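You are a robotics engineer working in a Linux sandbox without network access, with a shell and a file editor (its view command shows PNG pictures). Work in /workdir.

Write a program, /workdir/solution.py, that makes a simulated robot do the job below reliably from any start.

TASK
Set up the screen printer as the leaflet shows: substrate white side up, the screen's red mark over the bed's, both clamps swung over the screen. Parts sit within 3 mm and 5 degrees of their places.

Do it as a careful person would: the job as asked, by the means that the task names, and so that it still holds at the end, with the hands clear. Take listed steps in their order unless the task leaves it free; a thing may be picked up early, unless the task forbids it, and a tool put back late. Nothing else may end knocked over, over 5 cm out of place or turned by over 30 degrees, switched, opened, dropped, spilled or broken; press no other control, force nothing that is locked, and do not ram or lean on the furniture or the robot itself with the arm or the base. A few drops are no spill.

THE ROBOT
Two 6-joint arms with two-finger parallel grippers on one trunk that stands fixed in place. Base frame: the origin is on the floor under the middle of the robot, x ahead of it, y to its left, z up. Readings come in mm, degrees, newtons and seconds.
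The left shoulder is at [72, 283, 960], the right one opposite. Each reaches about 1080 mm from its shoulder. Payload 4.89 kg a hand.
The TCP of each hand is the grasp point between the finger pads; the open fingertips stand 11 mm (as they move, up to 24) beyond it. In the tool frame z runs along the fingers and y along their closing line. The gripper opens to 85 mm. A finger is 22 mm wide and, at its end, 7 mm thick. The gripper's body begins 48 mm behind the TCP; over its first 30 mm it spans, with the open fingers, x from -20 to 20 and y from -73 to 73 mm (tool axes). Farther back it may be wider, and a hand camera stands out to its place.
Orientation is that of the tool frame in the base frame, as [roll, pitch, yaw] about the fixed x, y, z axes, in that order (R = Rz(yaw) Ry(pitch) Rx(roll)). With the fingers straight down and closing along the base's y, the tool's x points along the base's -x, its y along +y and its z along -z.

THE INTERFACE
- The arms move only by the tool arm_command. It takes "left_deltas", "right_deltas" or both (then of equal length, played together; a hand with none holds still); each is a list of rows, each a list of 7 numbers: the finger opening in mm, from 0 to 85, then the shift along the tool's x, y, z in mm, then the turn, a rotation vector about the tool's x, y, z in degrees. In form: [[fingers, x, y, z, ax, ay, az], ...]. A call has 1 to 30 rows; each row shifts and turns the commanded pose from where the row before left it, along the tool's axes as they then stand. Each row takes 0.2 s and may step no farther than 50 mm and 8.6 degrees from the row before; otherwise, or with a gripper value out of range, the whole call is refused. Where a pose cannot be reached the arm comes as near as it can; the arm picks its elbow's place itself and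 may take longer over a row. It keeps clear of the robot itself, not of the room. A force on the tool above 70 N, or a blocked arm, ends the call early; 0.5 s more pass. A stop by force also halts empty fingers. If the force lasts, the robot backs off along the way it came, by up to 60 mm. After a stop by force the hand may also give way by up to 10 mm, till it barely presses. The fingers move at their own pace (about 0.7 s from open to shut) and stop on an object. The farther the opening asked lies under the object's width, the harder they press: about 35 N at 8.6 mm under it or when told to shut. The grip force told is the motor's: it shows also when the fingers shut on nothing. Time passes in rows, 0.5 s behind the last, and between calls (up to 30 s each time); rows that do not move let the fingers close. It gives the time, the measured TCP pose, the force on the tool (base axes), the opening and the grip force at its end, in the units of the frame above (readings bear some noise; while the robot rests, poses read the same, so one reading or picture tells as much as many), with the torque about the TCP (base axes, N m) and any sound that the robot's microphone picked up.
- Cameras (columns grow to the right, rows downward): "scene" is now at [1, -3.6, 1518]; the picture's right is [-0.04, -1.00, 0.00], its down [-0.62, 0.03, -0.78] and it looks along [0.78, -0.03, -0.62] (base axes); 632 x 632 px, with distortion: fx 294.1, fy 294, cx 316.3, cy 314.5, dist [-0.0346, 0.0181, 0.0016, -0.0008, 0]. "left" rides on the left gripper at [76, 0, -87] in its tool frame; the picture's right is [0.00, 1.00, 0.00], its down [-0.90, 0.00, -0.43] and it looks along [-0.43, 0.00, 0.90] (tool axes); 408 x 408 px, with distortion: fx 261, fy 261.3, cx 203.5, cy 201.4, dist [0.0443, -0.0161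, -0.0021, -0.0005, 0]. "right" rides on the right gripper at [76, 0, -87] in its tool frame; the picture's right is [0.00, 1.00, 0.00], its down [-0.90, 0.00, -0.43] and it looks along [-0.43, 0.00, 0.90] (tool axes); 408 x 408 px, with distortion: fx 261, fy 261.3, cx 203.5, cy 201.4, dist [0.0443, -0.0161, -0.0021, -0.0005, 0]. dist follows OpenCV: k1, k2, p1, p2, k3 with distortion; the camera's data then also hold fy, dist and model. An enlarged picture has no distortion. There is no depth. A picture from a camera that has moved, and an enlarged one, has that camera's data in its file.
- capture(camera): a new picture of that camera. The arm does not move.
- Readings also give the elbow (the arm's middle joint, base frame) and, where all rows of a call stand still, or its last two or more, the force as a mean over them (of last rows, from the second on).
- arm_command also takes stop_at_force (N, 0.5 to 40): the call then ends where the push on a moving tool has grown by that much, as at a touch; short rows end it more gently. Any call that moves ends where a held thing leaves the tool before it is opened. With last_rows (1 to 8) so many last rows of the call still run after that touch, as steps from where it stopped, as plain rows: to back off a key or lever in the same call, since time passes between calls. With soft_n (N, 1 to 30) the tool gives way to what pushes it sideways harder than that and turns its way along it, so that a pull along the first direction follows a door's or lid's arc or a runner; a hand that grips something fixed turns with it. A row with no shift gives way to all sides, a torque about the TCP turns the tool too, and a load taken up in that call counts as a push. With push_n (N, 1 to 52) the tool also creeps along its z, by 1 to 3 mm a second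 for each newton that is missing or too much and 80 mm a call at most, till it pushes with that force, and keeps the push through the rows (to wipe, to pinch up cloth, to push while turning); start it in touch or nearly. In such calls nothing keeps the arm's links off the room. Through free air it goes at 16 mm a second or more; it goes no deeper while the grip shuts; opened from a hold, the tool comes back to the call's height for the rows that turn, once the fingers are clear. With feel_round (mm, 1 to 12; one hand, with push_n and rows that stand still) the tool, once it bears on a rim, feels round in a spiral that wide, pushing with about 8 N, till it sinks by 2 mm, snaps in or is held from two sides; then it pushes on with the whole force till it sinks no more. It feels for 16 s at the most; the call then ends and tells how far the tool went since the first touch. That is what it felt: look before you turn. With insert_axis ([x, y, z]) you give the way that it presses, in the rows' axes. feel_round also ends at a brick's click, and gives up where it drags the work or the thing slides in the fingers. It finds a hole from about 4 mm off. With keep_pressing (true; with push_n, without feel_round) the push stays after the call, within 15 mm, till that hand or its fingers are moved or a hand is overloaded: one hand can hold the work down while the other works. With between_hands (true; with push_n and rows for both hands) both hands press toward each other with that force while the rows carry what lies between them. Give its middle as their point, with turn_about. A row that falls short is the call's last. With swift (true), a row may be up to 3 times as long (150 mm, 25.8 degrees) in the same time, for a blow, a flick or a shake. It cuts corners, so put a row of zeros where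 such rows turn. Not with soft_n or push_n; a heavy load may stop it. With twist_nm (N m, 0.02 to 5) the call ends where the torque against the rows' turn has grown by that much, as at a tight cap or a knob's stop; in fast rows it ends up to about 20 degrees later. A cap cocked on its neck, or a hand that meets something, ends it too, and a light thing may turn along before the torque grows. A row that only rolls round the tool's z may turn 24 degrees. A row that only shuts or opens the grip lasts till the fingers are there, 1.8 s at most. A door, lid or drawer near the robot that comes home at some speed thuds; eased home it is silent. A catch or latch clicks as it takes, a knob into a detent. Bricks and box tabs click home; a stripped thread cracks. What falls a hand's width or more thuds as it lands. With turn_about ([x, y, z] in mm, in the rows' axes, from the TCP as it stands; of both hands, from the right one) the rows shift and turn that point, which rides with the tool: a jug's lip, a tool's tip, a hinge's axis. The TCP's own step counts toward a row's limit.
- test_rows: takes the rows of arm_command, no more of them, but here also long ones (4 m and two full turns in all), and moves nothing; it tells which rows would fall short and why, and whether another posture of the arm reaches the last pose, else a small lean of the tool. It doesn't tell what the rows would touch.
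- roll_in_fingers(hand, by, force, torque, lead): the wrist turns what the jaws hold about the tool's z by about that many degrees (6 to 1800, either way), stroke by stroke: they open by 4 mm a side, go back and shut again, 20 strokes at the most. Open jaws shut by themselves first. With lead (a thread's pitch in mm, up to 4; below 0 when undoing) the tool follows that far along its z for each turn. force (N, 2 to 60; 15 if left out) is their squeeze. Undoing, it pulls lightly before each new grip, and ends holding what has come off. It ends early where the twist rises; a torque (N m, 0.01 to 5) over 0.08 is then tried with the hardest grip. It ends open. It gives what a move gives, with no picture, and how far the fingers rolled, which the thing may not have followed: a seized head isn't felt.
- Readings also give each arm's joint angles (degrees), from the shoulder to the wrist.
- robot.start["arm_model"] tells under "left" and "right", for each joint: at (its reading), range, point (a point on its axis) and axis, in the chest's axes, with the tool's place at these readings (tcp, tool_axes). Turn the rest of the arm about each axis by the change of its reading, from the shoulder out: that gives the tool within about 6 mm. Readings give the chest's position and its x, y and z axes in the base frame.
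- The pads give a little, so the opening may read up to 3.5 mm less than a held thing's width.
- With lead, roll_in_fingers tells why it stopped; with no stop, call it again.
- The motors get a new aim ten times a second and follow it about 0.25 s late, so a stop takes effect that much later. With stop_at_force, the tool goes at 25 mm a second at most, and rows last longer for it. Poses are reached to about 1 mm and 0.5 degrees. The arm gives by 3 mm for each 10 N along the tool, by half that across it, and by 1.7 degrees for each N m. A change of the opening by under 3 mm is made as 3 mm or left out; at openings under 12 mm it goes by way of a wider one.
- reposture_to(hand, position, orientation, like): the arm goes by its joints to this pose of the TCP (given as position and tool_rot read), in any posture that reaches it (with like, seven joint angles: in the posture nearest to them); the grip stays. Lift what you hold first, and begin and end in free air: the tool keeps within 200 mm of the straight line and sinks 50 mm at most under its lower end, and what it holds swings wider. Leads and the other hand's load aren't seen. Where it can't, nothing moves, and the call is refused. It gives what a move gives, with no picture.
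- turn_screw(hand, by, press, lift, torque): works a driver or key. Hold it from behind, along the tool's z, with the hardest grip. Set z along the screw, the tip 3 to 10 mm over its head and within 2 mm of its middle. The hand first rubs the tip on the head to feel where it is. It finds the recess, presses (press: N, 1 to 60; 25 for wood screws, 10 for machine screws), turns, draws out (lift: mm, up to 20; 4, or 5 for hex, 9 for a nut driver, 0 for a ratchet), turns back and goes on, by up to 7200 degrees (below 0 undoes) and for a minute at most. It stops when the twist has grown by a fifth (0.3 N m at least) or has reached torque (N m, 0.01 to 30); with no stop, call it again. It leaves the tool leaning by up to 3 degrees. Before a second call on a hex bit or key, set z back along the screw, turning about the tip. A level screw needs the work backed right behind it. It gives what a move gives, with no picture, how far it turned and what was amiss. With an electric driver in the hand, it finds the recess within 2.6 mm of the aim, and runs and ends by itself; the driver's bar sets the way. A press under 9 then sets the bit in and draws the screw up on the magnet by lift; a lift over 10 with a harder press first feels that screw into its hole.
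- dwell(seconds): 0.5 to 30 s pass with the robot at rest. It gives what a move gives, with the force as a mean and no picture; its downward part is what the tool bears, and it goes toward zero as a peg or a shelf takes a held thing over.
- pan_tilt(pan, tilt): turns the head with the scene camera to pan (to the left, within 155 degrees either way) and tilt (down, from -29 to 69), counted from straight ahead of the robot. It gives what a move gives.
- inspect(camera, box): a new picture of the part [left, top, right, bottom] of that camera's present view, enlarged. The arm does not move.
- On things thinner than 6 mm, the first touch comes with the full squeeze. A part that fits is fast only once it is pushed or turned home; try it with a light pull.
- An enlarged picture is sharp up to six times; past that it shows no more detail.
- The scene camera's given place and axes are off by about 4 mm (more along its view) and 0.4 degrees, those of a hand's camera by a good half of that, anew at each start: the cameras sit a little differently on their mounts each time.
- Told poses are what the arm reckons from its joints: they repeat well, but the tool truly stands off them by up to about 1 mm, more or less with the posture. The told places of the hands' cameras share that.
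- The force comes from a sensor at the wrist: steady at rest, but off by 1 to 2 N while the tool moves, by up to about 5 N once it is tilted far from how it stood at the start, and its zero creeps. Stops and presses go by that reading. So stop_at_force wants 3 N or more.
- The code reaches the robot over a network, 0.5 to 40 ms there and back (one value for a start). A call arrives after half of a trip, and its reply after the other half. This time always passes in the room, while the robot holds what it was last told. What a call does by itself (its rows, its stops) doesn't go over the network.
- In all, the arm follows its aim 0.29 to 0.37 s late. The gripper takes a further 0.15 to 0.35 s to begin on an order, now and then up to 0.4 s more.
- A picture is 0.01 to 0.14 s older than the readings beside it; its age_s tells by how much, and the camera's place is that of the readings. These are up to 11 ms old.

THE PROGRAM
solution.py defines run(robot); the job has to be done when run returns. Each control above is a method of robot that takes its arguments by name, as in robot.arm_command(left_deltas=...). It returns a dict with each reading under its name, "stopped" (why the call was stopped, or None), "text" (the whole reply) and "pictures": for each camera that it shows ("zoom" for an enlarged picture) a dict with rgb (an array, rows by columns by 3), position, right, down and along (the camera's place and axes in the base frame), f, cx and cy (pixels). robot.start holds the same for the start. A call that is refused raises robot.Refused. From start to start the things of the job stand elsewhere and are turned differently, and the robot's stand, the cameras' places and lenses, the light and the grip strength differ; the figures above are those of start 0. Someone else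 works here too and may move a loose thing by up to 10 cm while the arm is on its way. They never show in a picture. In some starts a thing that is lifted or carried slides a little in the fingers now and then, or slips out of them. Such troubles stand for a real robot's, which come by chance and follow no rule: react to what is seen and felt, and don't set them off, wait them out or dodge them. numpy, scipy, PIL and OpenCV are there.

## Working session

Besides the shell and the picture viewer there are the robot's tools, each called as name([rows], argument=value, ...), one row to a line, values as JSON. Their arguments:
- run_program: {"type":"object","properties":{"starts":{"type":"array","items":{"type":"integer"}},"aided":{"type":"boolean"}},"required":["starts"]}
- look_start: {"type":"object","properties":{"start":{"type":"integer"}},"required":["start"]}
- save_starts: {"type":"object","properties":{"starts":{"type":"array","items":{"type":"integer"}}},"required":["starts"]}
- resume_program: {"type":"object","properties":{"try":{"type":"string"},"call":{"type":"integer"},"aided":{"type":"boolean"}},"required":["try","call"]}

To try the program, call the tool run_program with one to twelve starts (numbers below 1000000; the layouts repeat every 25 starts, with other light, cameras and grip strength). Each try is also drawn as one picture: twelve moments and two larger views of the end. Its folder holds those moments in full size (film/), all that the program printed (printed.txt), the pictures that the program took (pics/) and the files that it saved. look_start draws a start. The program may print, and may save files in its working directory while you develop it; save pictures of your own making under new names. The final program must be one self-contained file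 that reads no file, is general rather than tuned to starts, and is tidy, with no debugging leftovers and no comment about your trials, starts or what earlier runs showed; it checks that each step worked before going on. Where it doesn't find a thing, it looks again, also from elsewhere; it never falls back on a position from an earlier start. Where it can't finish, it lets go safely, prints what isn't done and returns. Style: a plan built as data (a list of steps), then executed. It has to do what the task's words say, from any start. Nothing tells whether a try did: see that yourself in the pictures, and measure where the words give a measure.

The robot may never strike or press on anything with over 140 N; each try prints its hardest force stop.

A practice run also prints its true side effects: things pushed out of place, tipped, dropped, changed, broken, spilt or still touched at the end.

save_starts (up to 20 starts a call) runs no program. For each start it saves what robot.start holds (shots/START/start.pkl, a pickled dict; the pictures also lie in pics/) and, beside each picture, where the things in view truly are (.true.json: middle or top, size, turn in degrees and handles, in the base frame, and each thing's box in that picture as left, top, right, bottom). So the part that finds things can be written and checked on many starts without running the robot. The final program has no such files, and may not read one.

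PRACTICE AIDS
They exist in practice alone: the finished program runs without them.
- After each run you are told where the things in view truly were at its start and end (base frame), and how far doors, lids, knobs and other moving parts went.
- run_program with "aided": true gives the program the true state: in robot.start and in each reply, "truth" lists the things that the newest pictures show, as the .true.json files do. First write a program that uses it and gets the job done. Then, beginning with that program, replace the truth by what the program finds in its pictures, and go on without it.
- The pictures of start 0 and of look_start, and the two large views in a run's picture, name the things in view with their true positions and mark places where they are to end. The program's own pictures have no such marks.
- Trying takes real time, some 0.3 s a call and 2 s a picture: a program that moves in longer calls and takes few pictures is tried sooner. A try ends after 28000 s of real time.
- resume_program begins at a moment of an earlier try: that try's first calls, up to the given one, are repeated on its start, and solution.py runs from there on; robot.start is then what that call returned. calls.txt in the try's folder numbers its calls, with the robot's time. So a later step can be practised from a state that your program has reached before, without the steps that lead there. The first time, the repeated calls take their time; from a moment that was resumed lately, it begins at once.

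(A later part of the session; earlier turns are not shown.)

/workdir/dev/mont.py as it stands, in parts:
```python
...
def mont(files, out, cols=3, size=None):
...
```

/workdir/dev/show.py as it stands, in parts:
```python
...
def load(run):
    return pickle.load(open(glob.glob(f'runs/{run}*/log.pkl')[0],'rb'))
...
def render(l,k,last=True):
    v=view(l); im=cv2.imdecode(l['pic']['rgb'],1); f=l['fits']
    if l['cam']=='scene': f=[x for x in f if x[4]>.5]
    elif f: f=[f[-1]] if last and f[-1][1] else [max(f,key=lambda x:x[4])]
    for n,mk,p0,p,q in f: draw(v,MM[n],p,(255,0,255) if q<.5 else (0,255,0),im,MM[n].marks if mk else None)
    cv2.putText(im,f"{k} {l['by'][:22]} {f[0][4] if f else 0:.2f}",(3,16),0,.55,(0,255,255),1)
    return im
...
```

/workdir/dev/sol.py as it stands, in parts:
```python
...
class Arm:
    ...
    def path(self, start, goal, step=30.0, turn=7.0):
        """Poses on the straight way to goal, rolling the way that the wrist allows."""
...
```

run_program(starts=[0,1,2,6,7,8,9,10,11])

```text
start 0: the program ran to its end; ended at 521 s after 266 calls; force stops 0; side effects: none; picture: runs/013_start0/film.png
truly, at the start (base frame, mm): vacuum nest middle [725.0, -325.0, 746.0], turned -125.0 degrees; blank substrate middle [733.0, -184.0, 745.0], turned -20.0 degrees; spacer middle [1022.0, 264.0, 751.0], turned -161.0 degrees; spacer middle [701.0, -29.0, 751.0], turned -52.0 degrees; spacer middle [691.0, 84.0, 751.0], turned 61.0 degrees; spacer middle [645.0, 147.0, 751.0], turned -52.0 degrees; printing screen middle [857.0, 166.0, 747.0], turned 15.0 degrees; squeegee middle [650.0, -50.0, 756.0], turned -90.0 degrees; paste pot middle [667.0, -240.0, 758.0], turned -86.0 degrees; left swing clamp middle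 [826.0, 42.0, 803.0], turned to 0.0 degrees (shut 0.0, open 90.0); right swing clamp middle [826.0, -142.0, 803.0], turned to 0.0 degrees (shut 0.0, open 90.0); red probe middle [699.0, -434.0, 749.0], turned 0.0 degrees; red probe middle [699.0, -476.0, 749.0], turned 0.0 degrees
truly, at the end (base frame, mm): spacer middle [781.0, -113.0, 767.0], turned -176.0 degrees; spacer middle [781.0, 11.0, 767.0], turned -55.0 degrees; spacer middle [889.0, -112.0, 767.0], turned 50.0 degrees; spacer middle [889.0, 12.0, 767.0], turned -67.0 degrees; printing screen middle [835.0, -50.0, 785.0], turned -90.0 degrees; squeegee middle [929.0, -31.0, 772.0], turned -90.0 degrees; paste pot middle [667.0, -240.0, 758.0], turned -86.0 degrees
truly, parts that move: left swing clamp turns from 0 (shut) to 90 (open) degrees: 0 at the start, 0 to 89.4 on the way, 89.4 at the end; right swing clamp turns from 0 (shut) to 90 (open) degrees: 0 at the start, 0 to 90 on the way, 90 at the end
spacer on pin 2: the spacer is not where it was
squeegee in its slot: the squeegee is not where it was
squeegee in its slot: no squeegee is within reach
squeegee in its slot: no squeegee is within reach
sim 516s cpu 84s pics 79

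start 1: the program ran to its end; ended at 596 s after 310 calls; force stops 0; side effects: none; picture: runs/013_start1/film.png
truly, at the start (base frame, mm): vacuum nest middle [779.0, -368.0, 746.0], turned -132.0 degrees; blank substrate middle [969.0, -361.0, 745.0], turned -58.0 degrees; spacer middle [633.0, 119.0, 751.0], turned 40.0 degrees; spacer middle [677.0, -82.0, 751.0], turned -2.0 degrees; spacer middle [634.0, -206.0, 751.0], turned 163.0 degrees; spacer middle [723.0, -40.0, 751.0], turned 119.0 degrees; printing screen middle [846.0, 127.0, 747.0], turned -164.0 degrees; squeegee middle [723.0, -113.0, 756.0], turned -96.0 degrees; paste pot middle [990.0, -148.0, 758.0], turned 125.0 degrees; left swing clamp middle [826.0, -8.0, 803.0], turned to 0.0 degrees (shut 0.0, open 90.0); right swing clamp middle [825.0, -192.0, 803.0], turned to 0.0 degrees (shut 0.0, open 90.0); red probe middle [699.0, -484.0, 749.0], turned 0.0 degrees
truly, at the end (base frame, mm): spacer middle [889.0, -163.0, 767.0], turned 24.0 degrees; spacer middle [781.0, -162.0, 767.0], turned 150.0 degrees; printing screen middle [835.0, -101.0, 785.0], turned -90.0 degrees; squeegee middle [929.0, -80.0, 772.0], turned -90.0 degrees; paste pot middle [923.0, -192.0, 774.0], turned 49.0 degrees
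truly, parts that move: left swing clamp turns from 0 (shut) to 90 (open) degrees: 0 at the start, 0 to 89.9 on the way, 89.9 at the end; right swing clamp turns from 0 (shut) to 90 (open) degrees: 0 at the start, 0 to 89.6 on the way, 89.6 at the end
nest in the bed's frame: stopped in row 7 (right hand): the held thing left the tool; the commanded pose is now the measured one
screen on the pins: the screen is not where it was
sim 596s cpu 85s pics 88

start 2: the program ran to its end; ended at 516 s after 276 calls; force stops 0; side effects: none; picture: runs/013_start2/film.png
truly, at the start (base frame, mm): vacuum nest middle [871.0, -242.0, 746.0], turned -87.0 degrees; blank substrate middle [632.0, -60.0, 745.0], turned -57.0 degrees; spacer middle [712.0, 236.0, 751.0], turned -30.0 degrees; spacer middle [777.0, 231.0, 751.0], turned 38.0 degrees; spacer middle [655.0, 137.0, 751.0], turned 0.0 degrees; spacer middle [943.0, -1.0, 751.0], turned 42.0 degrees; printing screen middle [964.0, 235.0, 747.0], turned -86.0 degrees; squeegee middle [651.0, 32.0, 756.0], turned -157.0 degrees; paste pot middle [647.0, -209.0, 758.0], turned 166.0 degrees; right swing clamp middle [776.0, -92.0, 803.0], turned to 0.0 degrees (shut 0.0, open 90.0); red probe middle [649.0, -384.0, 749.0], turned 0.0 degrees; left swing clamp middle [776.0, 92.0, 803.0], turned to 0.0 degrees (shut 0.0, open 90.0); red probe middle [649.0, -426.0, 749.0], turned 0.0 degrees; red probe middle [649.0, -468.0, 749.0], turned 0.0 degrees; probe board middle [830.0, -431.0, 751.0], turned 0.0 degrees; red probe middle [649.0, -510.0, 749.0], turned 0.0 degrees
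truly, at the end (base frame, mm): vacuum nest middle [785.0, 0.0, 762.0], turned 90.0 degrees; blank substrate middle [785.0, 0.0, 771.0], turned -90.0 degrees; spacer middle [838.0, -62.0, 767.0], turned -58.0 degrees; spacer middle [731.0, 62.0, 767.0], turned 53.0 degrees; spacer middle [839.0, 61.0, 767.0], turned 0.0 degrees; spacer middle [731.0, -63.0, 767.0], turned 27.0 degrees; printing screen middle [786.0, 0.0, 785.0], turned -90.0 degrees; squeegee middle [879.0, 19.0, 772.0], turned 90.0 degrees; paste pot middle [872.0, -92.0, 774.0], turned 151.0 degrees; red probe middle [649.0, -510.0, 749.0], turned 0.0 degrees; red probe middle [649.0, -468.0, 749.0], turned 0.0 degrees; thumb nut middle [660.0, -572.0, 747.0], turned -90.0 degrees; red probe middle [649.0, -426.0, 749.0], turned 0.0 degrees; red probe middle [649.0, -384.0, 749.0], turned 0.0 degrees; needle guard middle [660.0, -660.0, 753.0], turned -90.0 degrees
truly, parts that move: right swing clamp turns from 0 (shut) to 90 (open) degrees: 0 at the start, 0 to 89.9 on the way, 89.9 at the end; left swing clamp turns from 0 (shut) to 90 (open) degrees: 0 at the start, 0 to 90 on the way, 90 at the end
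sim 516s cpu 68s pics 78

start 6: the program ran to its end; ended at 503 s after 275 calls; force stops 0; side effects: none; picture: runs/013_start6/film.png
truly, at the start (base frame, mm): vacuum nest middle [812.0, -99.0, 746.0], turned 167.0 degrees; blank substrate middle [597.0, 37.0, 745.0], turned -177.0 degrees; spacer middle [612.0, 279.0, 751.0], turned -20.0 degrees; spacer middle [633.0, 112.0, 751.0], turned -53.0 degrees; spacer middle [618.0, -37.0, 751.0], turned 131.0 degrees; spacer middle [573.0, -86.0, 751.0], turned 69.0 degrees; printing screen middle [783.0, 355.0, 747.0], turned -80.0 degrees; squeegee middle [706.0, -191.0, 756.0], turned 85.0 degrees; paste pot middle [606.0, -182.0, 758.0], turned 90.0 degrees; left swing clamp middle [726.0, 192.0, 803.0], turned to 0.0 degrees (shut 0.0, open 90.0); red probe middle [599.0, -284.0, 749.0], turned 0.0 degrees; red probe middle [599.0, -326.0, 749.0], turned 0.0 degrees; right swing clamp middle [726.0, 8.0, 803.0], turned to 0.0 degrees (shut 0.0, open 90.0); red probe middle [599.0, -368.0, 749.0], turned 0.0 degrees; probe board middle [780.0, -331.0, 751.0], turned 0.0 degrees; red probe middle [599.0, -410.0, 749.0], turned 0.0 degrees
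truly, at the end (base frame, mm): spacer middle [789.0, 162.0, 767.0], turned -35.0 degrees; spacer middle [681.0, 38.0, 767.0], turned -67.0 degrees; spacer middle [789.0, 38.0, 767.0], turned 146.0 degrees; spacer middle [681.0, 162.0, 767.0], turned 115.0 degrees; printing screen middle [735.0, 100.0, 785.0], turned -90.0 degrees; squeegee middle [829.0, 120.0, 772.0], turned 90.0 degrees; paste pot middle [823.0, 8.0, 774.0], turned 120.0 degrees; thumb nut middle [610.0, -472.0, 747.0], turned -90.0 degrees; needle guard middle [610.0, -560.0, 753.0], turned -90.0 degrees; red probe middle [599.0, -410.0, 749.0], turned 0.0 degrees; red probe middle [599.0, -368.0, 749.0], turned 0.0 degrees; white probe middle [598.0, -710.0, 749.0], turned 0.0 degrees; red probe middle [599.0, -326.0, 749.0], turned 0.0 degrees
truly, parts that move: left swing clamp turns from 0 (shut) to 90 (open) degrees: 0 at the start, 0 to 89.7 on the way, 89.7 at the end; right swing clamp turns from 0 (shut) to 90 (open) degrees: 0 at the start, 0 to 89.9 on the way, 89.9 at the end
sim 503s cpu 73s pics 78

start 7: the program ran to its end; ended at 233 s after 106 calls; force stops 0; side effects: none; picture: runs/013_start7/film.png
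truly, at the start (base frame, mm): vacuum nest middle [732.0, -183.0, 746.0], turned 97.0 degrees; blank substrate middle [654.0, -92.0, 745.0], turned 159.0 degrees; spacer middle [587.0, 170.0, 751.0], turned 72.0 degrees; spacer middle [648.0, 309.0, 751.0], turned 140.0 degrees; spacer middle [864.0, 283.0, 751.0], turned -103.0 degrees; spacer middle [925.0, -23.0, 751.0], turned 16.0 degrees; printing screen middle [756.0, 232.0, 747.0], turned 96.0 degrees; squeegee middle [647.0, 67.0, 756.0], turned 33.0 degrees; paste pot middle [878.0, -214.0, 758.0], turned -5.0 degrees; right swing clamp middle [776.0, -92.0, 803.0], turned to 0.0 degrees (shut 0.0, open 90.0); left swing clamp middle [776.0, 92.0, 803.0], turned to 0.0 degrees (shut 0.0, open 90.0); red probe middle [649.0, -384.0, 749.0], turned 0.0 degrees; red probe middle [649.0, -426.0, 749.0], turned 0.0 degrees
truly, at the end (base frame, mm): vacuum nest middle [785.0, -1.0, 762.0], turned 90.0 degrees; blank substrate middle [785.0, -1.0, 771.0], turned 179.0 degrees; spacer middle [587.0, 170.0, 751.0], turned 72.0 degrees; spacer middle [648.0, 309.0, 751.0], turned 140.0 degrees; spacer middle [923.0, 287.0, 751.0], turned -102.0 degrees; spacer middle [925.0, -23.0, 751.0], turned 16.0 degrees; printing screen middle [756.0, 232.0, 747.0], turned 96.0 degrees; squeegee middle [647.0, 67.0, 756.0], turned 33.0 degrees; paste pot middle [878.0, -214.0, 758.0], turned -5.0 degrees; red probe middle [649.0, -510.0, 749.0], turned 0.0 degrees; red probe middle [649.0, -468.0, 749.0], turned 0.0 degrees; thumb nut middle [660.0, -572.0, 747.0], turned -90.0 degrees; red probe middle [649.0, -426.0, 749.0], turned 0.0 degrees; red probe middle [649.0, -384.0, 749.0], turned 0.0 degrees; needle guard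 middle [660.0, -660.0, 753.0], turned -90.0 degrees
truly, parts that move: right swing clamp turns from 0 (shut) to 90 (open) degrees: 0 at the start, 0 to 0 on the way, 0 at the end; left swing clamp turns from 0 (shut) to 90 (open) degrees: 0 at the start, 0 to 0 on the way, 0 at the end
spacer on pin 1: the spacer is not where it was
spacer on pin 1: the spacer is not where it was
spacer on pin 1: the spacer is not where it was
sim 233s cpu 65s pics 35

start 8: the program ran to its end; ended at 370 s after 173 calls; force stops 0; side effects: none; picture: runs/013_start8/film.png
truly, at the start (base frame, mm): vacuum nest middle [693.0, -133.0, 746.0], turned 48.0 degrees; blank substrate middle [911.0, -150.0, 745.0], turned -95.0 degrees; spacer middle [685.0, 98.0, 751.0], turned 97.0 degrees; spacer middle [637.0, 229.0, 751.0], turned 50.0 degrees; spacer middle [658.0, -14.0, 751.0], turned 55.0 degrees; spacer middle [943.0, 26.0, 751.0], turned -98.0 degrees; printing screen middle [758.0, 267.0, 747.0], turned 68.0 degrees; squeegee middle [630.0, 63.0, 756.0], turned -119.0 degrees; paste pot middle [761.0, -231.0, 758.0], turned 24.0 degrees; red probe middle [649.0, -334.0, 749.0], turned 0.0 degrees; red probe middle [649.0, -376.0, 749.0], turned 0.0 degrees; red probe middle [649.0, -418.0, 749.0], turned 0.0 degrees; left swing clamp middle [776.0, 142.0, 803.0], turned to 0.0 degrees (shut 0.0, open 90.0); red probe middle [649.0, -460.0, 749.0], turned 0.0 degrees; probe board middle [830.0, -381.0, 751.0], turned 0.0 degrees; right swing clamp middle [776.0, -42.0, 803.0], turned to 0.0 degrees (shut 0.0, open 90.0)
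truly, at the end (base frame, mm): vacuum nest middle [785.0, 49.0, 762.0], turned -90.0 degrees; blank substrate middle [785.0, 49.0, 771.0], turned -90.0 degrees; spacer middle [678.0, 52.0, 748.0], turned -86.0 degrees; spacer middle [839.0, -12.0, 767.0], turned 16.0 degrees; spacer middle [839.0, 111.0, 767.0], turned 70.0 degrees; spacer middle [731.0, 111.0, 767.0], turned -89.0 degrees; printing screen middle [758.0, 267.0, 747.0], turned 68.0 degrees; squeegee middle [630.0, 63.0, 756.0], turned -119.0 degrees; paste pot middle [761.0, -231.0, 758.0], turned 24.0 degrees; thumb nut middle [660.0, -522.0, 747.0], turned -90.0 degrees; red probe middle [649.0, -460.0, 749.0], turned 0.0 degrees; red probe middle [649.0, -418.0, 749.0], turned 0.0 degrees; needle guard middle [660.0, -610.0, 753.0], turned -90.0 degrees; red probe middle [649.0, -376.0, 749.0], turned 0.0 degrees
truly, parts that move: left swing clamp turns from 0 (shut) to 90 (open) degrees: 0 at the start, 0 to 0 on the way, 0 at the end; right swing clamp turns from 0 (shut) to 90 (open) degrees: 0 at the start, 0 to 0 on the way, 0 at the end
spacer on pin 3: stopped in row 6 (left hand): the held thing left the tool; the commanded pose is now the measured one
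spacer on pin 4: no spacer is within reach
spacer on pin 4: no spacer is within reach
spacer on pin 4: no spacer is within reach
sim 359s cpu 104s pics 55

start 9: the program ran to its end; ended at 554 s after 286 calls; force stops 0; side effects: none; picture: runs/013_start9/film.png
truly, at the start (base frame, mm): vacuum nest middle [745.0, -317.0, 746.0], turned -44.0 degrees; blank substrate middle [648.0, -228.0, 745.0], turned -110.0 degrees; spacer middle [617.0, 40.0, 751.0], turned 139.0 degrees; spacer middle [624.0, -42.0, 751.0], turned 4.0 degrees; spacer middle [616.0, -2.0, 751.0], turned 161.0 degrees; spacer middle [702.0, 187.0, 751.0], turned -12.0 degrees; printing screen middle [869.0, 189.0, 747.0], turned 85.0 degrees; squeegee middle [595.0, -298.0, 756.0], turned 23.0 degrees; paste pot middle [929.0, -280.0, 758.0], turned -39.0 degrees; red probe middle [599.0, -434.0, 749.0], turned 0.0 degrees; red probe middle [599.0, -476.0, 749.0], turned 0.0 degrees; left swing clamp middle [726.0, 42.0, 803.0], turned to 0.0 degrees (shut 0.0, open 90.0); red probe middle [599.0, -518.0, 749.0], turned 0.0 degrees; red probe middle [599.0, -560.0, 749.0], turned 0.0 degrees; probe board middle [780.0, -481.0, 751.0], turned 0.0 degrees; thumb nut middle [610.0, -622.0, 747.0], turned -90.0 degrees
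truly, at the end (base frame, mm): spacer middle [789.0, -112.0, 767.0], turned 126.0 degrees; spacer middle [681.0, -112.0, 767.0], turned -11.0 degrees; spacer middle [681.0, 12.0, 767.0], turned 134.0 degrees; spacer middle [789.0, 12.0, 767.0], turned -14.0 degrees; printing screen middle [736.0, -51.0, 785.0], turned -90.0 degrees; squeegee middle [829.0, -30.0, 772.0], turned 90.0 degrees; paste pot middle [823.0, -141.0, 774.0], turned -39.0 degrees; red probe middle [599.0, -518.0, 749.0], turned 0.0 degrees; red probe middle [599.0, -560.0, 749.0], turned 0.0 degrees; red probe middle [599.0, -476.0, 749.0], turned 0.0 degrees; red probe middle [599.0, -434.0, 749.0], turned 0.0 degrees; thumb nut middle [610.0, -622.0, 747.0], turned -90.0 degrees; needle guard middle [610.0, -710.0, 753.0], turned -90.0 degrees
truly, parts that move: left swing clamp turns from 0 (shut) to 90 (open) degrees: 0 at the start, 0 to 89.7 on the way, 89.7 at the end; right swing clamp turns from 0 (shut) to 90 (open) degrees: 0 at the start, 0 to 89.4 on the way, 89.4 at the end
spacer on pin 2: the spacer is not where it was
sim 554s cpu 83s pics 82

start 10: the program ran to its end; ended at 320 s after 158 calls; force stops 0; side effects: none; picture: runs/013_start10/film.png
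truly, at the start (base frame, mm): vacuum nest middle [856.0, -272.0, 746.0], turned -12.0 degrees; blank substrate middle [768.0, -383.0, 745.0], turned 10.0 degrees; spacer middle [683.0, -78.0, 751.0], turned 109.0 degrees; spacer middle [716.0, 71.0, 751.0], turned -30.0 degrees; spacer middle [697.0, 123.0, 751.0], turned 14.0 degrees; spacer middle [747.0, -87.0, 751.0], turned 32.0 degrees; printing screen middle [898.0, 130.0, 747.0], turned 165.0 degrees; squeegee middle [689.0, -253.0, 756.0], turned 120.0 degrees; paste pot middle [898.0, -397.0, 758.0], turned 89.0 degrees; right swing clamp middle [825.0, -192.0, 803.0], turned to 0.0 degrees (shut 0.0, open 90.0); red probe middle [699.0, -484.0, 749.0], turned 0.0 degrees; left swing clamp middle [826.0, -8.0, 803.0], turned to 0.0 degrees (shut 0.0, open 90.0); red probe middle [699.0, -526.0, 749.0], turned 0.0 degrees
truly, at the end (base frame, mm): vacuum nest middle [835.0, -100.0, 762.0], turned -90.0 degrees; blank substrate middle [834.0, -100.0, 771.0], turned 0.0 degrees; spacer middle [781.0, -38.0, 767.0], turned 109.0 degrees; spacer middle [889.0, -163.0, 767.0], turned -45.0 degrees; spacer middle [888.0, -38.0, 767.0], turned -16.0 degrees; spacer middle [747.0, -87.0, 751.0], turned 32.0 degrees; printing screen middle [898.0, 130.0, 747.0], turned 165.0 degrees; squeegee middle [689.0, -253.0, 756.0], turned 120.0 degrees; paste pot middle [898.0, -397.0, 758.0], turned 89.0 degrees
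truly, parts that move: right swing clamp turns from 0 (shut) to 90 (open) degrees: 0 at the start, 0 to 0 on the way, 0 at the end; left swing clamp turns from 0 (shut) to 90 (open) degrees: 0 at the start, 0 to 0 on the way, 0 at the end
spacer on pin 4: no spacer is within reach
spacer on pin 4: no spacer is within reach
spacer on pin 4: no spacer is within reach
sim 314s cpu 75s pics 50

start 11: the program ran to its end; ended at 481 s after 256 calls; force stops 0; side effects: none; picture: runs/013_start11/film.png
truly, at the start (base frame, mm): vacuum nest middle [777.0, -307.0, 746.0], turned 119.0 degrees; blank substrate middle [940.0, -273.0, 745.0], turned -81.0 degrees; spacer middle [758.0, 245.0, 751.0], turned -173.0 degrees; spacer middle [690.0, 47.0, 751.0], turned -1.0 degrees; spacer middle [744.0, -13.0, 751.0], turned -32.0 degrees; spacer middle [740.0, 202.0, 751.0], turned 60.0 degrees; printing screen middle [865.0, 170.0, 747.0], turned -83.0 degrees; squeegee middle [665.0, -234.0, 756.0], turned 117.0 degrees; paste pot middle [697.0, -139.0, 758.0], turned -25.0 degrees; left swing clamp middle [826.0, 42.0, 803.0], turned to 0.0 degrees (shut 0.0, open 90.0); right swing clamp middle [826.0, -142.0, 803.0], turned to 0.0 degrees (shut 0.0, open 90.0); red probe middle [699.0, -434.0, 749.0], turned 0.0 degrees; red probe middle [699.0, -476.0, 749.0], turned 0.0 degrees
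truly, at the end (base frame, mm): spacer middle [781.0, 12.0, 767.0], turned -160.0 degrees; spacer middle [889.0, 11.0, 767.0], turned -17.0 degrees; spacer middle [781.0, -113.0, 767.0], turned -49.0 degrees; spacer middle [888.0, -112.0, 767.0], turned 30.0 degrees; printing screen middle [836.0, -50.0, 785.0], turned -90.0 degrees; squeegee middle [929.0, -31.0, 772.0], turned 90.0 degrees; paste pot middle [697.0, -139.0, 758.0], turned -25.0 degrees
truly, parts that move: left swing clamp turns from 0 (shut) to 90 (open) degrees: 0 at the start, 0 to 89.7 on the way, 89.7 at the end; right swing clamp turns from 0 (shut) to 90 (open) degrees: 0 at the start, 0 to 89.7 on the way, 89.7 at the end
squeegee in its slot: the squeegee is not where it was
squeegee in its slot: no squeegee is within reach
squeegee in its slot: no squeegee is within reach
sim 476s cpu 78s pics 75
```

```bash
cd /workdir && cat dev/show.py; for s in 0 7; do echo == $s; grep -E "TAKE|SURVEY|PRINT|CAL" runs/013_start$s/trace.txt | cut -c1-260; done
```

```text
import sys, pickle; sys.path.insert(0,'dev')
from tv import *
import glob
MM={m.name:m for m in (BED,LEAFLET,CLAMP,*PARTS)}
def load(run):
    return pickle.load(open(glob.glob(f'runs/{run}*/log.pkl')[0],'rb'))
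def view(l):
    pic=dict(l['pic']); pic['rgb']=cv2.imdecode(pic['rgb'],1)[...,::-1]; v=View(pic,np.eye(4)); v.pose=l['pose']; v.gripper=l.get('gripper',[]); return v
def render(l,k,last=True):
    v=view(l); im=cv2.imdecode(l['pic']['rgb'],1); f=l['fits']
    if l['cam']=='scene': f=[x for x in f if x[4]>.5]
    elif f: f=[f[-1]] if last and f[-1][1] else [max(f,key=lambda x:x[4])]
    for n,mk,p0,p,q in f: draw(v,MM[n],p,(255,0,255) if q<.5 else (0,255,0),im,MM[n].marks if mk else None)
    cv2.putText(im,f"{k} {l['by'][:22]} {f[0][4] if f else 0:.2f}",(3,16),0,.55,(0,255,255),1)
    return im
if __name__=='__main__':
    log=load(sys.argv[1]); ks=eval(sys.argv[2]) if len(sys.argv)>2 else range(len(log))
    cols=int(sys.argv[3]) if len(sys.argv)>3 else 4
    mont([render(log[k],k) for k in ks if k<len(log)],'dev/m.png',cols,min(480,1900//cols))
== 0
[41s 9c] CAL left [-0.17 -0.97 -2.26 -0.09  0.17  0.16] bed [835.22 -50.36 755.62  -0.04   0.09  -0.05]
[75s 14c] CAL right [-1.4  -2.    0.86 -0.04 -0.05 -0.03] bed [833.59 -49.94 755.19  -0.07   0.12  -0.09]
[81s 40c] SURVEY [('spacer', 702, -29, 739, 0), ('te pot', 669, -238, 740, 0), ('ueegee', 651, -50, 739, 90), ('m nest', 726, -322, 740, 55), ('spacer', 690, 83, 739, 0), ('spacer', 644, 145, 739, 0), ('screen', 855, 165, 739, 105), ('strate', 734, -183, 740, 
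[81s 40c] TAKE vacuum nest right w 54 cost 3.1 from [ 726.36 -322.49  763.72    0.      0.     55.4 ] to [833.64 -49.91 779.36   0.12   0.07  89.91]
[135s 41c] PRINT done: nest in the bed's frame
[140s 41c] SURVEY [('spacer', 702, -29, 739, 0), ('te pot', 669, -238, 740, 0), ('ueegee', 651, -50, 739, 90), ('spacer', 690, 83, 739, 0), ('spacer', 644, 145, 739, 0), ('screen', 855, 165, 739, 105), ('strate', 734, -183, 740, 70), ('spacer', 1015, 261, 739,
[140s 41c] TAKE substrate right w 42 cost 3.1 from [ 733.9  -182.81  765.75    0.      0.     70.46] to [833.66 -49.9  791.39  -0.07   0.12  -0.09]
[171s 42c] PRINT done: substrate in the nest
[176s 42c] SURVEY [('spacer', 702, -29, 739, 0), ('te pot', 669, -238, 740, 0), ('ueegee', 651, -50, 739, 90), ('spacer', 690, 83, 739, 0), ('spacer', 644, 145, 739, 0), ('screen', 855, 165, 739, 105), ('spacer', 1015, 261, 739, 0)]
[176s 51c] TAKE spacer left w 16 cost 11.1 from [640.5  145.77 773.64  -0.   -15.   -15.  ] to [885.97  13.56 789.91  -0.08 -14.94 -30.05]
[219s 51c] PRINT done: spacer on pin 1
[223s 52c] SURVEY [('spacer', 702, -29, 739, 0), ('te pot', 668, -238, 740, 0), ('ueegee', 651, -50, 739, 90), ('spacer', 690, 83, 739, 0), ('screen', 855, 165, 739, 105), ('spacer', 1015, 261, 739, 0)]
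[223s 57c] TAKE spacer right w 16 cost 8.1 from [688.64  82.23 772.92  -0.    -8.    30.  ] to [ 885.58 -112.51  788.85   -0.04   -7.86   14.91]
[235s 57c] PRINT spacer on pin 2: the spacer is not where it was
[243s 58c] SURVEY [('spacer', 702, -29, 739, 0), ('te pot', 669, -238, 740, 0), ('ueegee', 651, -50, 739, 90), ('screen', 855, 165, 739, 105), ('spacer', 1015, 261, 739, 0), ('spacer', 682, 169, 739, 0)]
[243s 63c] TAKE spacer right w 16 cost 8.2 from [680.35 168.33 772.92  -0.    -8.    30.  ] to [ 885.58 -112.51  788.85   -0.04   -7.86   14.91]
[290s 64c] PRINT done: spacer on pin 2
[294s 64c] SURVEY [('spacer', 702, -29, 739, 0), ('te pot', 669, -238, 740, 0), ('ueegee', 651, -50, 739, 90), ('screen', 854, 165, 739, 105), ('spacer', 1015, 261, 739, 0)]
[294s 68c] TAKE spacer right w 16 cost 6.0 from [701.62 -29.35 771.63   0.     0.    15.  ] to [779.75  12.18 787.63  -0.04   0.14  14.91]
[333s 69c] PRINT done: spacer on pin 3
[337s 69c] SURVEY [('te pot', 669, -238, 740, 0), ('ueegee', 651, -50, 739, 90), ('screen', 855, 165, 739, 105), ('spacer', 1015, 261, 739, 0)]
[337s 71c] TAKE spacer left w 16 cost 13.3 from [1008.22  262.7   773.9    -0.    -29.    -15.  ] to [ 775.18 -108.79  790.43   -0.08  -28.94  -30.05]
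[378s 71c] PRINT done: spacer on pin 4
[382s 71c] SURVEY [('te pot', 669, -238, 740, 0), ('ueegee', 651, -50, 739, 90), ('screen', 854, 165, 739, 105)]
[382s 72c] TAKE screen left w 16 cost 4.3 from [866.65 111.91 768.92  -0.    -8.    15.28] to [781.3  -48.13 807.4   -0.09  -8.04 -90.05]
[416s 73c] PRINT done: screen on the pins
[416s 73c] TAKE swing clamp right w 8 cost 8.2 from [819.66  41.94 829.02  -0.05 -28.89  -0.07] to [834.63  26.93 829.01   0.1  -28.94  89.93]
[446s 73c] PRINT done: left clamp over the screen
[446s 73c] TAKE swing clamp right w 8 cost 1.1 from [ 826.43 -142.07  826.91   -0.06    0.11   -0.07] to [ 834.44 -134.08  826.89   -0.11   -0.06  -90.07]
[470s 74c] PRINT done: right clamp over the screen
[474s 74c] SURVEY [('te pot', 669, -238, 740, 0), ('ueegee', 651, -50, 739, 91)]
[474s 74c] TAKE squeegee right w 80 cost 23.3 from [649.86 -49.85 762.44   0.   -15.     0.5 ] to [926.73 -30.05 778.18  -0.07 -14.88  -0.09]
[509s 75c] PRINT squeegee in its slot: the squeegee is not where it was
[516s 79c] SURVEY [('te pot', 668, -238, 740, 0)]
[516s 79c] PRINT squeegee in its slot: no squeegee is within reach
[516s 84c] SURVEY [('te pot', 669, -238, 740, 0)]
[516s 84c] PRINT squeegee in its slot: no squeegee is within reach
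== 7
[40s 9c] CAL left [ 0.75  0.82  2.2  -0.12 -0.16  0.09] bed [785.12  -0.44 755.72  -0.01   0.09  -0.28]
[75s 14c] CAL right [-0.82  1.35  1.65 -0.04 -0.09  0.17] bed [785.27  -1.4  755.55  -0.03   0.05  -0.2 ]
[81s 40c] SURVEY [('spacer', 649, 305, 740, 0), ('te pot', 877, -214, 740, 0), ('m nest', 731, -182, 740, 97), ('spacer', 923, -24, 740, 0), ('spacer', 588, 169, 740, 0), ('ueegee', 648, 66, 740, 33), ('spacer', 862, 279, 740, 0), ('strate', 655, -91, 740, 68)
[81s 40c] TAKE vacuum nest right w 54 cost 1.6 from [ 731.38 -182.38  763.85    0.      0.     97.05] to [785.29  -1.39 779.72   0.05   0.03  89.8 ]
[134s 41c] PRINT done: nest in the bed's frame
[138s 41c] SURVEY [('spacer', 649, 305, 740, 0), ('te pot', 877, -213, 740, 0), ('spacer', 923, -24, 740, 0), ('spacer', 588, 169, 740, 0), ('ueegee', 648, 67, 740, 33), ('spacer', 863, 279, 740, 0), ('strate', 655, -91, 740, 68), ('screen', 756, 229, 740, -17
[138s 41c] TAKE substrate left w 42 cost 0.3 from [654.82 -91.32 765.89   0.     0.   -21.51] to [785.17  -0.43 791.92  -0.01   0.09  -0.28]
[168s 42c] PRINT done: substrate in the nest
[172s 42c] SURVEY [('spacer', 649, 305, 740, 0), ('te pot', 877, -214, 740, 0), ('spacer', 923, -24, 740, 0), ('spacer', 588, 169, 740, 0), ('ueegee', 648, 67, 740, 33), ('spacer', 862, 279, 740, 0), ('screen', 756, 229, 740, -174)]
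[172s 50c] TAKE spacer left w 16 cost 7.9 from [860.3  278.95 773.26   0.    -8.    -0.  ] to [837.49  61.84 789.32  -0.04  -7.92 -15.28]
[185s 50c] PRINT spacer on pin 1: the spacer is not where it was
[193s 51c] SURVEY [('spacer', 649, 305, 740, 0), ('te pot', 877, -213, 740, 0), ('spacer', 923, -24, 740, 0), ('spacer', 588, 168, 740, 0), ('ueegee', 648, 66, 740, 33), ('screen', 756, 229, 740, -174), ('spacer', 921, 282, 740, 0)]
[193s 58c] TAKE spacer left w 16 cost 7.9 from [918.68 282.15 773.26   0.    -8.    -0.  ] to [837.49  61.84 789.32  -0.04  -7.92 -15.28]
[206s 58c] PRINT spacer on pin 1: the spacer is not where it was
[213s 58c] SURVEY [('spacer', 649, 305, 740, 0), ('te pot', 877, -214, 740, 0), ('spacer', 923, -24, 740, 0), ('spacer', 588, 168, 740, 0), ('ueegee', 648, 66, 740, 33), ('screen', 756, 229, 740, -174), ('spacer', 921, 282, 740, 0)]
[213s 65c] TAKE spacer left w 16 cost 7.9 from [918.87 282.46 773.33   0.    -8.02   0.  ] to [837.49  61.84 789.32  -0.04  -7.92 -15.28]
[226s 65c] PRINT spacer on pin 1: the spacer is not where it was
```

```bash
cd /workdir && grep -A14 -E "^\[193s 58c\] TAKE" runs/013_start7/trace.txt | cut -c1-220; echo; grep -B22 "PRINT squeegee in its slot: the sq" runs/013_start0/trace.txt | cut -c1-220; python - <<'E'
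import sys; sys.path.insert(0,'dev')
from show import *
ims=[]
for run,ks in (('013_start7',[31,34]),('013_start0',[71,72]),('013_start11',[67,68])):
    log=load(run)
    for k in ks: ims.append(render(log[k],k))
mont(ims,'dev/m.png',3,480)
E
```

```text
[193s 58c] TAKE spacer left w 16 cost 7.9 from [918.68 282.15 773.26   0.    -8.    -0.  ] to [837.49  61.84 789.32  -0.04  -7.92 -15.28]
[204s 58c]    cmd 91 l 17  [917.5, 280.0, 878.0] [-180.0, 7.9, -180.0] F [1.1, -0.3, -0.4] op 30.0 0.0  
[204s 58c]   pic 29 call 92 left zoom<look
[204s 58c]     fit spacer q 0.67 [923.07 287.27 739.64   0.    -0.02   0.  ] moved [-0.03  0.09  0.07  0.   -0.02  0.  ]
[206s 58c]    cmd 93 l 4  [921.3, 286.5, 798.6] [-179.9, 7.9, -180.0] F [1.1, -0.2, -0.1] op 30.0 0.0  
[206s 58c]   pic 30 call 94 left zoom<look
[206s 58c]     fit spacer q 0.50 [922.37 286.96 739.73  -0.    -0.03  -0.  ] moved [-0.28 -0.01  0.1  -0.   -0.03  0.  ]
[206s 58c] PRINT spacer on pin 1: the spacer is not where it was
[208s 58c]    cmd 95 l 2  [921.3, 286.4, 798.7] [-179.9, 7.9, -180.0] F [1.3, -0.1, -0.2] op 42.1 0.1  
[210s 58c]    cmd 96 l 7  [921.4, 287.2, 886.0] [-179.9, 7.9, -180.0] F [1.0, 0.5, -0.8] op 42.1 0.0  
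[213s 58c]    cmd 97 l 16  [401.4, 520.5, 1079.7] [-179.8, -0.1, 179.9] F [0.6, -0.4, -0.4] op 42.1 0.1  
[213s 58c]   pic 31 call 98 scene zoom<head_view
[213s 58c]   pic 32 call 99 scene zoom<head_view
[213s 58c] SURVEY [('spacer', 649, 305, 740, 0), ('te pot', 877, -214, 740, 0), ('spacer', 923, -24, 740, 0), ('spacer', 588, 168, 740, 0), ('ueegee', 648, 66, 740, 33), ('screen', 756, 229, 740, -174), ('spacer', 921, 2
[213s 65c] TAKE spacer left w 16 cost 7.9 from [918.87 282.46 773.33   0.    -8.02   0.  ] to [837.49  61.84 789.32  -0.04  -7.92 -15.28]

[488s 75c]    cmd 245 r 3 {'stop_at_force': 5.0} [647.0, -50.5, 762.4] [179.9, 14.9, -179.7] F [0.4, -0.2, 0.7] op 85.3 0.0  
[490s 75c]    cmd 246 r 2  [646.9, -50.5, 762.8] [179.9, 14.9, -179.8] F [0.1, -0.3, 0.9] op 79.9 34.2  
[490s 75c]   pic 72 call 247 right zoom<look
[490s 75c]     fit squeegee q 0.64 [648.6  -49.7  739.06   1.22   0.06  90.44] moved [-0.4   0.34 -0.4   1.19  0.07  0.15]
[490s 75c]   held [ 1.09 -0.36 -0.83 -0.1   1.12  0.25]
[493s 75c]    cmd 248 r 9  [647.4, -50.9, 867.4] [179.9, 14.9, -179.7] F [0.0, -0.6, -0.6] op 79.9 34.4  
[496s 75c]    cmd 249 r 13  [925.1, -30.1, 883.4] [179.9, 15.8, 179.7] F [0.5, -0.2, -0.6] op 79.9 34.2  
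[498s 75c]    cmd 250 r 7  [925.8, -31.0, 796.0] [179.9, 15.8, 179.7] F [0.1, 0.3, 0.0] op 79.9 34.4  
[498s 75c]   pic 73 call 251 right zoom<look
[498s 75c]     fit squeegee q 0.59 [927.78 -30.11 772.27   1.07  -0.02  90.08] moved [ 0.11  0.1  -0.02  0.75 -0.08  0.14]
[498s 75c]   held [ 1.28 -0.28 -0.9   0.01  1.87  0.36]
[500s 75c]    cmd 252 r 3 {'stop_at_force': 8.0} [924.7, -31.0, 791.6] [179.9, 16.9, 179.7] F [0.3, -0.1, 0.0] op 79.9 34.5  
[501s 75c]    cmd 253 r 3 {'stop_at_force': 8.0} [926.0, -31.2, 788.6] [179.9, 16.9, 179.7] F [-0.2, -0.5, 0.2] op 79.9 34.7  
[502s 75c]    cmd 254 r 2 {'stop_at_force': 8.0} [924.8, -31.0, 786.5] [179.9, 16.9, 179.7] F [0.0, 0.4, -0.4] op 79.9 34.6  
[502s 75c]   settled [-0.44 -0.07 -0.16  0.08 -0.15  0.17]
[504s 75c]    cmd 255 r 8 {'stop_at_force': 5.0} [925.1, -30.9, 778.8] [179.9, 16.9, 179.7] F [0.4, 0.2, 0.9] op 79.9 34.4 stopped in row 8 (right hand): TOUCH 
[504s 75c] SEATED squeegee
[506s 75c]    cmd 256 r 2  [925.1, -30.9, 778.9] [179.9, 16.9, 179.7] F [0.1, -0.2, 0.4] op 85.3 0.1  
[508s 75c]    cmd 257 r 6  [925.4, -30.9, 804.0] [179.9, 16.9, 179.7] F [0.2, -0.2, -0.3] op 85.3 0.1  
[509s 75c]    cmd 258 r 4  [925.5, -30.8, 884.2] [179.9, 16.9, 179.7] F [0.2, -0.1, 0.0] op 85.3 0.0  
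[509s 75c]   pic 74 call 259 right zoom<look
[509s 75c]     fit squeegee q 0.32 [919.9  -31.16 754.89  -0.05  -0.    90.28] moved [-0.03  0.12 -0.08 -0.05 -0.   -0.25]
[509s 75c] PRINT squeegee in its slot: the squeegee is not where it was
```

View /workdir/dev/m.png

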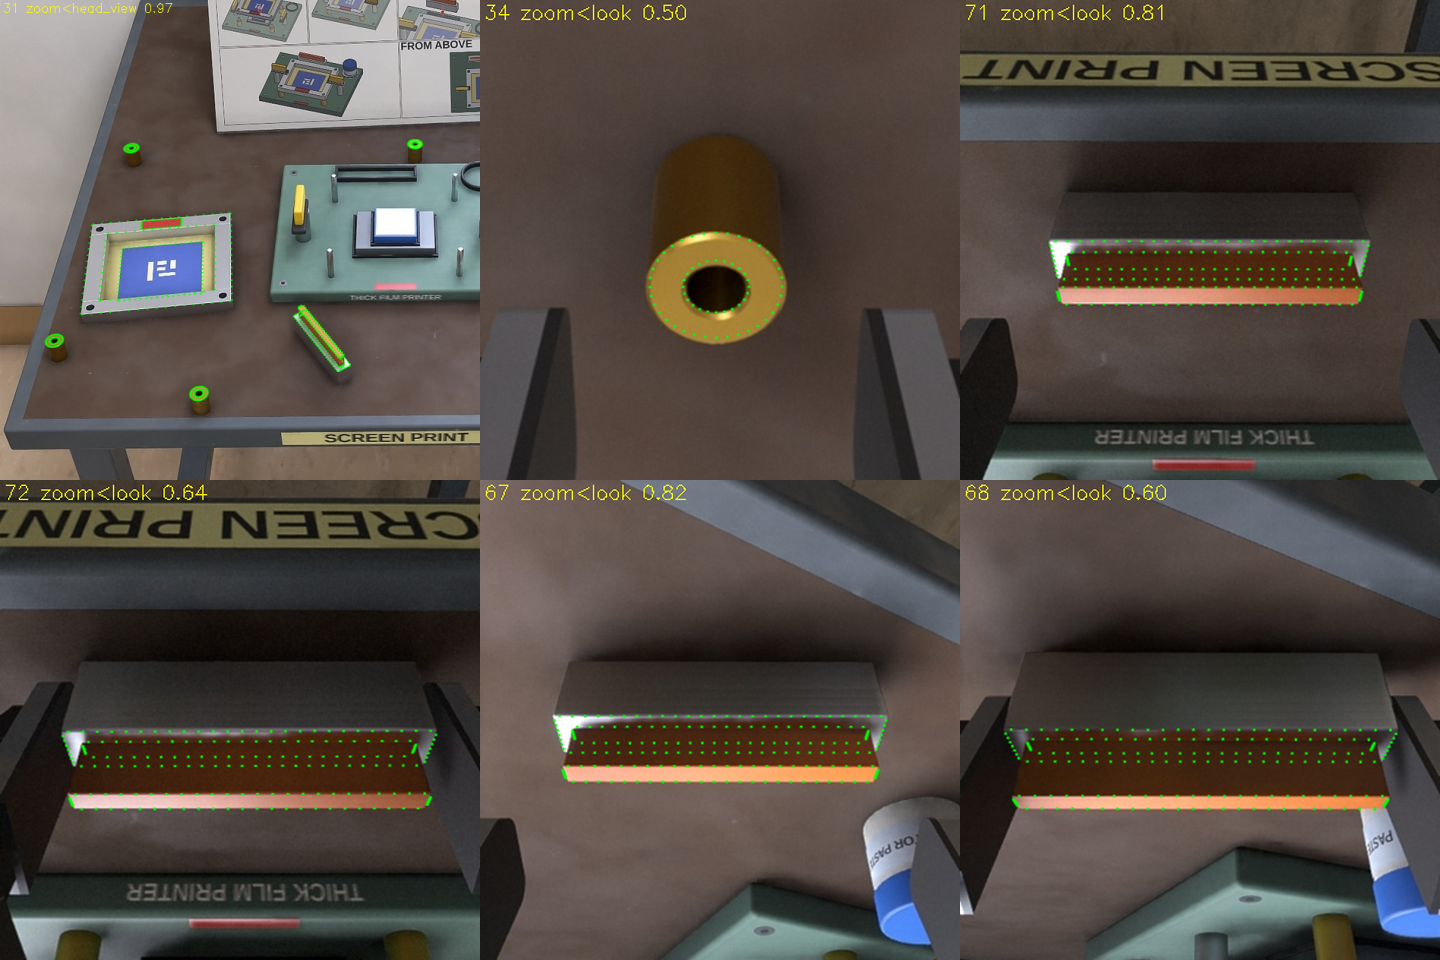

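```bash
cd /workdir && grep -B5 -A6 "left the tool" runs/013_start1/trace.txt | cut -c1-250 | head -16; echo;  grep -B5 -A6 "left the tool" runs/013_start8/trace.txt | cut -c1-250 | head -16; grep SURVEY runs/013_start10/trace.txt | tail -1; python - <<'E'
import sys; sys.path.insert(0,'dev')
from show import *
ims=[]
for run,ks in (('013_start8',[-2,-1]),('013_start10',[-2]),('013_start0',[74]),('013_start11',[70]),('013_start1',[11])):
    log=load(run)
    for k in ks: ims.append(render(log[k],k))
mont(ims,'dev/m.png',3,600)
E
```

```text
[117s 40c]    cmd 42 r 2  [779.8, -369.0, 765.6] [-179.9, -0.3, -131.9] F [1.0, 0.0, 0.4] op 54.0 22.2  
[117s 40c]   pic 13 call 43 right zoom<look
[117s 40c]     fit vacuum nest q 1.00 [ 780.68 -369.4   740.98   -0.2     0.4    48.24] moved [ 0.01 -0.59 -0.03 -0.15  0.17 -0.07]
[117s 40c]   held [ 0.46 -0.32 -0.45 -0.1   0.1   0.14]
[119s 40c]    cmd 44 r 9  [779.7, -367.8, 870.0] [-179.8, -0.3, -131.9] F [0.3, 0.6, -1.2] op 54.0 22.3  
[121s 40c]    cmd 45 r 12  [810.2, -215.8, 878.7] [179.9, -0.4, -107.7] F [-0.2, 0.4, 0.0] op 45.2 0.0 stopped in row 7 (right hand): the held thing left the tool 
[121s 40c] PRINT nest in the bed's frame: stopped in row 7 (right hand): the held thing left the tool; the commanded pose is now the measured one
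[123s 40c]    cmd 46 r 2  [810.3, -215.9, 878.6] [179.9, -0.4, -107.8] F [-0.4, 0.7, 0.3] op 57.2 0.0  
[124s 40c]    cmd 47 r 2  [810.1, -215.9, 885.8] [179.9, -0.4, -107.7] F [-0.3, 0.3, -0.3] op 57.2 0.1  
[127s 40c]    cmd 48 r 15  [399.5, -518.6, 1079.8] [179.8, 0.1, -179.9] F [0.0, 0.5, 0.8] op 57.2 0.1  
[127s 40c]   pic 14 call 49 scene zoom<head_view
[127s 40c]   pic 15 call 50 scene zoom<head_view
[127s 48c] SURVEY [('spacer', 678, -83, 740, 0), ('spacer', 724, -41, 740, 0), ('spacer', 636, -206, 740, 0), ('te pot', 991, -148, 740, 0), ('strate', 972, -359, 740, 32), ('ueegee', 725, -113, 740, 85), ('spacer', 632, 115, 740, 0), ('screen', 844,

[302s 80c]    cmd 136 l 3 {'stop_at_force': 5.0} [684.4, 97.8, 771.2] [180.0, -0.1, 179.9] F [-0.3, -0.2, 0.1] op 29.9 0.0  
[304s 80c]    cmd 137 l 2  [684.4, 97.8, 771.3] [180.0, -0.1, 179.9] F [-0.3, -0.1, 0.5] op 16.1 23.1  
[304s 80c]   pic 41 call 138 left zoom<look
[304s 80c]     fit spacer q 0.96 [685.03  97.27 739.34  -0.06  -0.04  -0.  ] moved [ 0.35 -0.39  0.04 -0.06 -0.05 -0.  ]
[304s 80c]   held [ 0.61 -0.33  0.44 -0.06 -0.14  0.1 ]
[306s 80c]    cmd 139 l 9  [684.3, 97.9, 840.4] [180.0, -0.1, 179.9] F [-0.5, -0.1, -0.2] op 5.9 0.1 stopped in row 6 (left hand): the held thing left the tool 
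[306s 80c] PRINT spacer on pin 3: stopped in row 6 (left hand): the held thing left the tool; the commanded pose is now the measured one
[307s 80c]    cmd 140 l 2  [684.3, 97.9, 840.5] [180.0, -0.1, 180.0] F [-0.8, 0.0, -0.3] op 18.0 0.0  
[309s 80c]    cmd 141 l 5  [684.0, 97.8, 885.0] [180.0, -0.1, 180.0] F [-0.3, -0.2, -0.8] op 18.0 0.1  
[312s 80c]    cmd 142 l 15  [400.1, 520.3, 1079.5] [-179.9, 0.0, 179.9] F [-0.6, -0.4, -0.1] op 18.0 0.0  
[312s 80c]   pic 42 call 143 scene zoom<head_view
[312s 80c]   pic 43 call 144 scene zoom<head_view
[312s 85c] SURVEY [('te pot', 765, -229, 739, 0), ('ueegee', 634, 62, 739, 62), ('spacer', 942, 26, 739, 0)]
[314s 72c] SURVEY [('spacer', 749, -87, 740, 0), ('te pot', 902, -397, 739, 0), ('ueegee', 691, -254, 739, 120), ('screen', 900, 132, 740, -105)]
```

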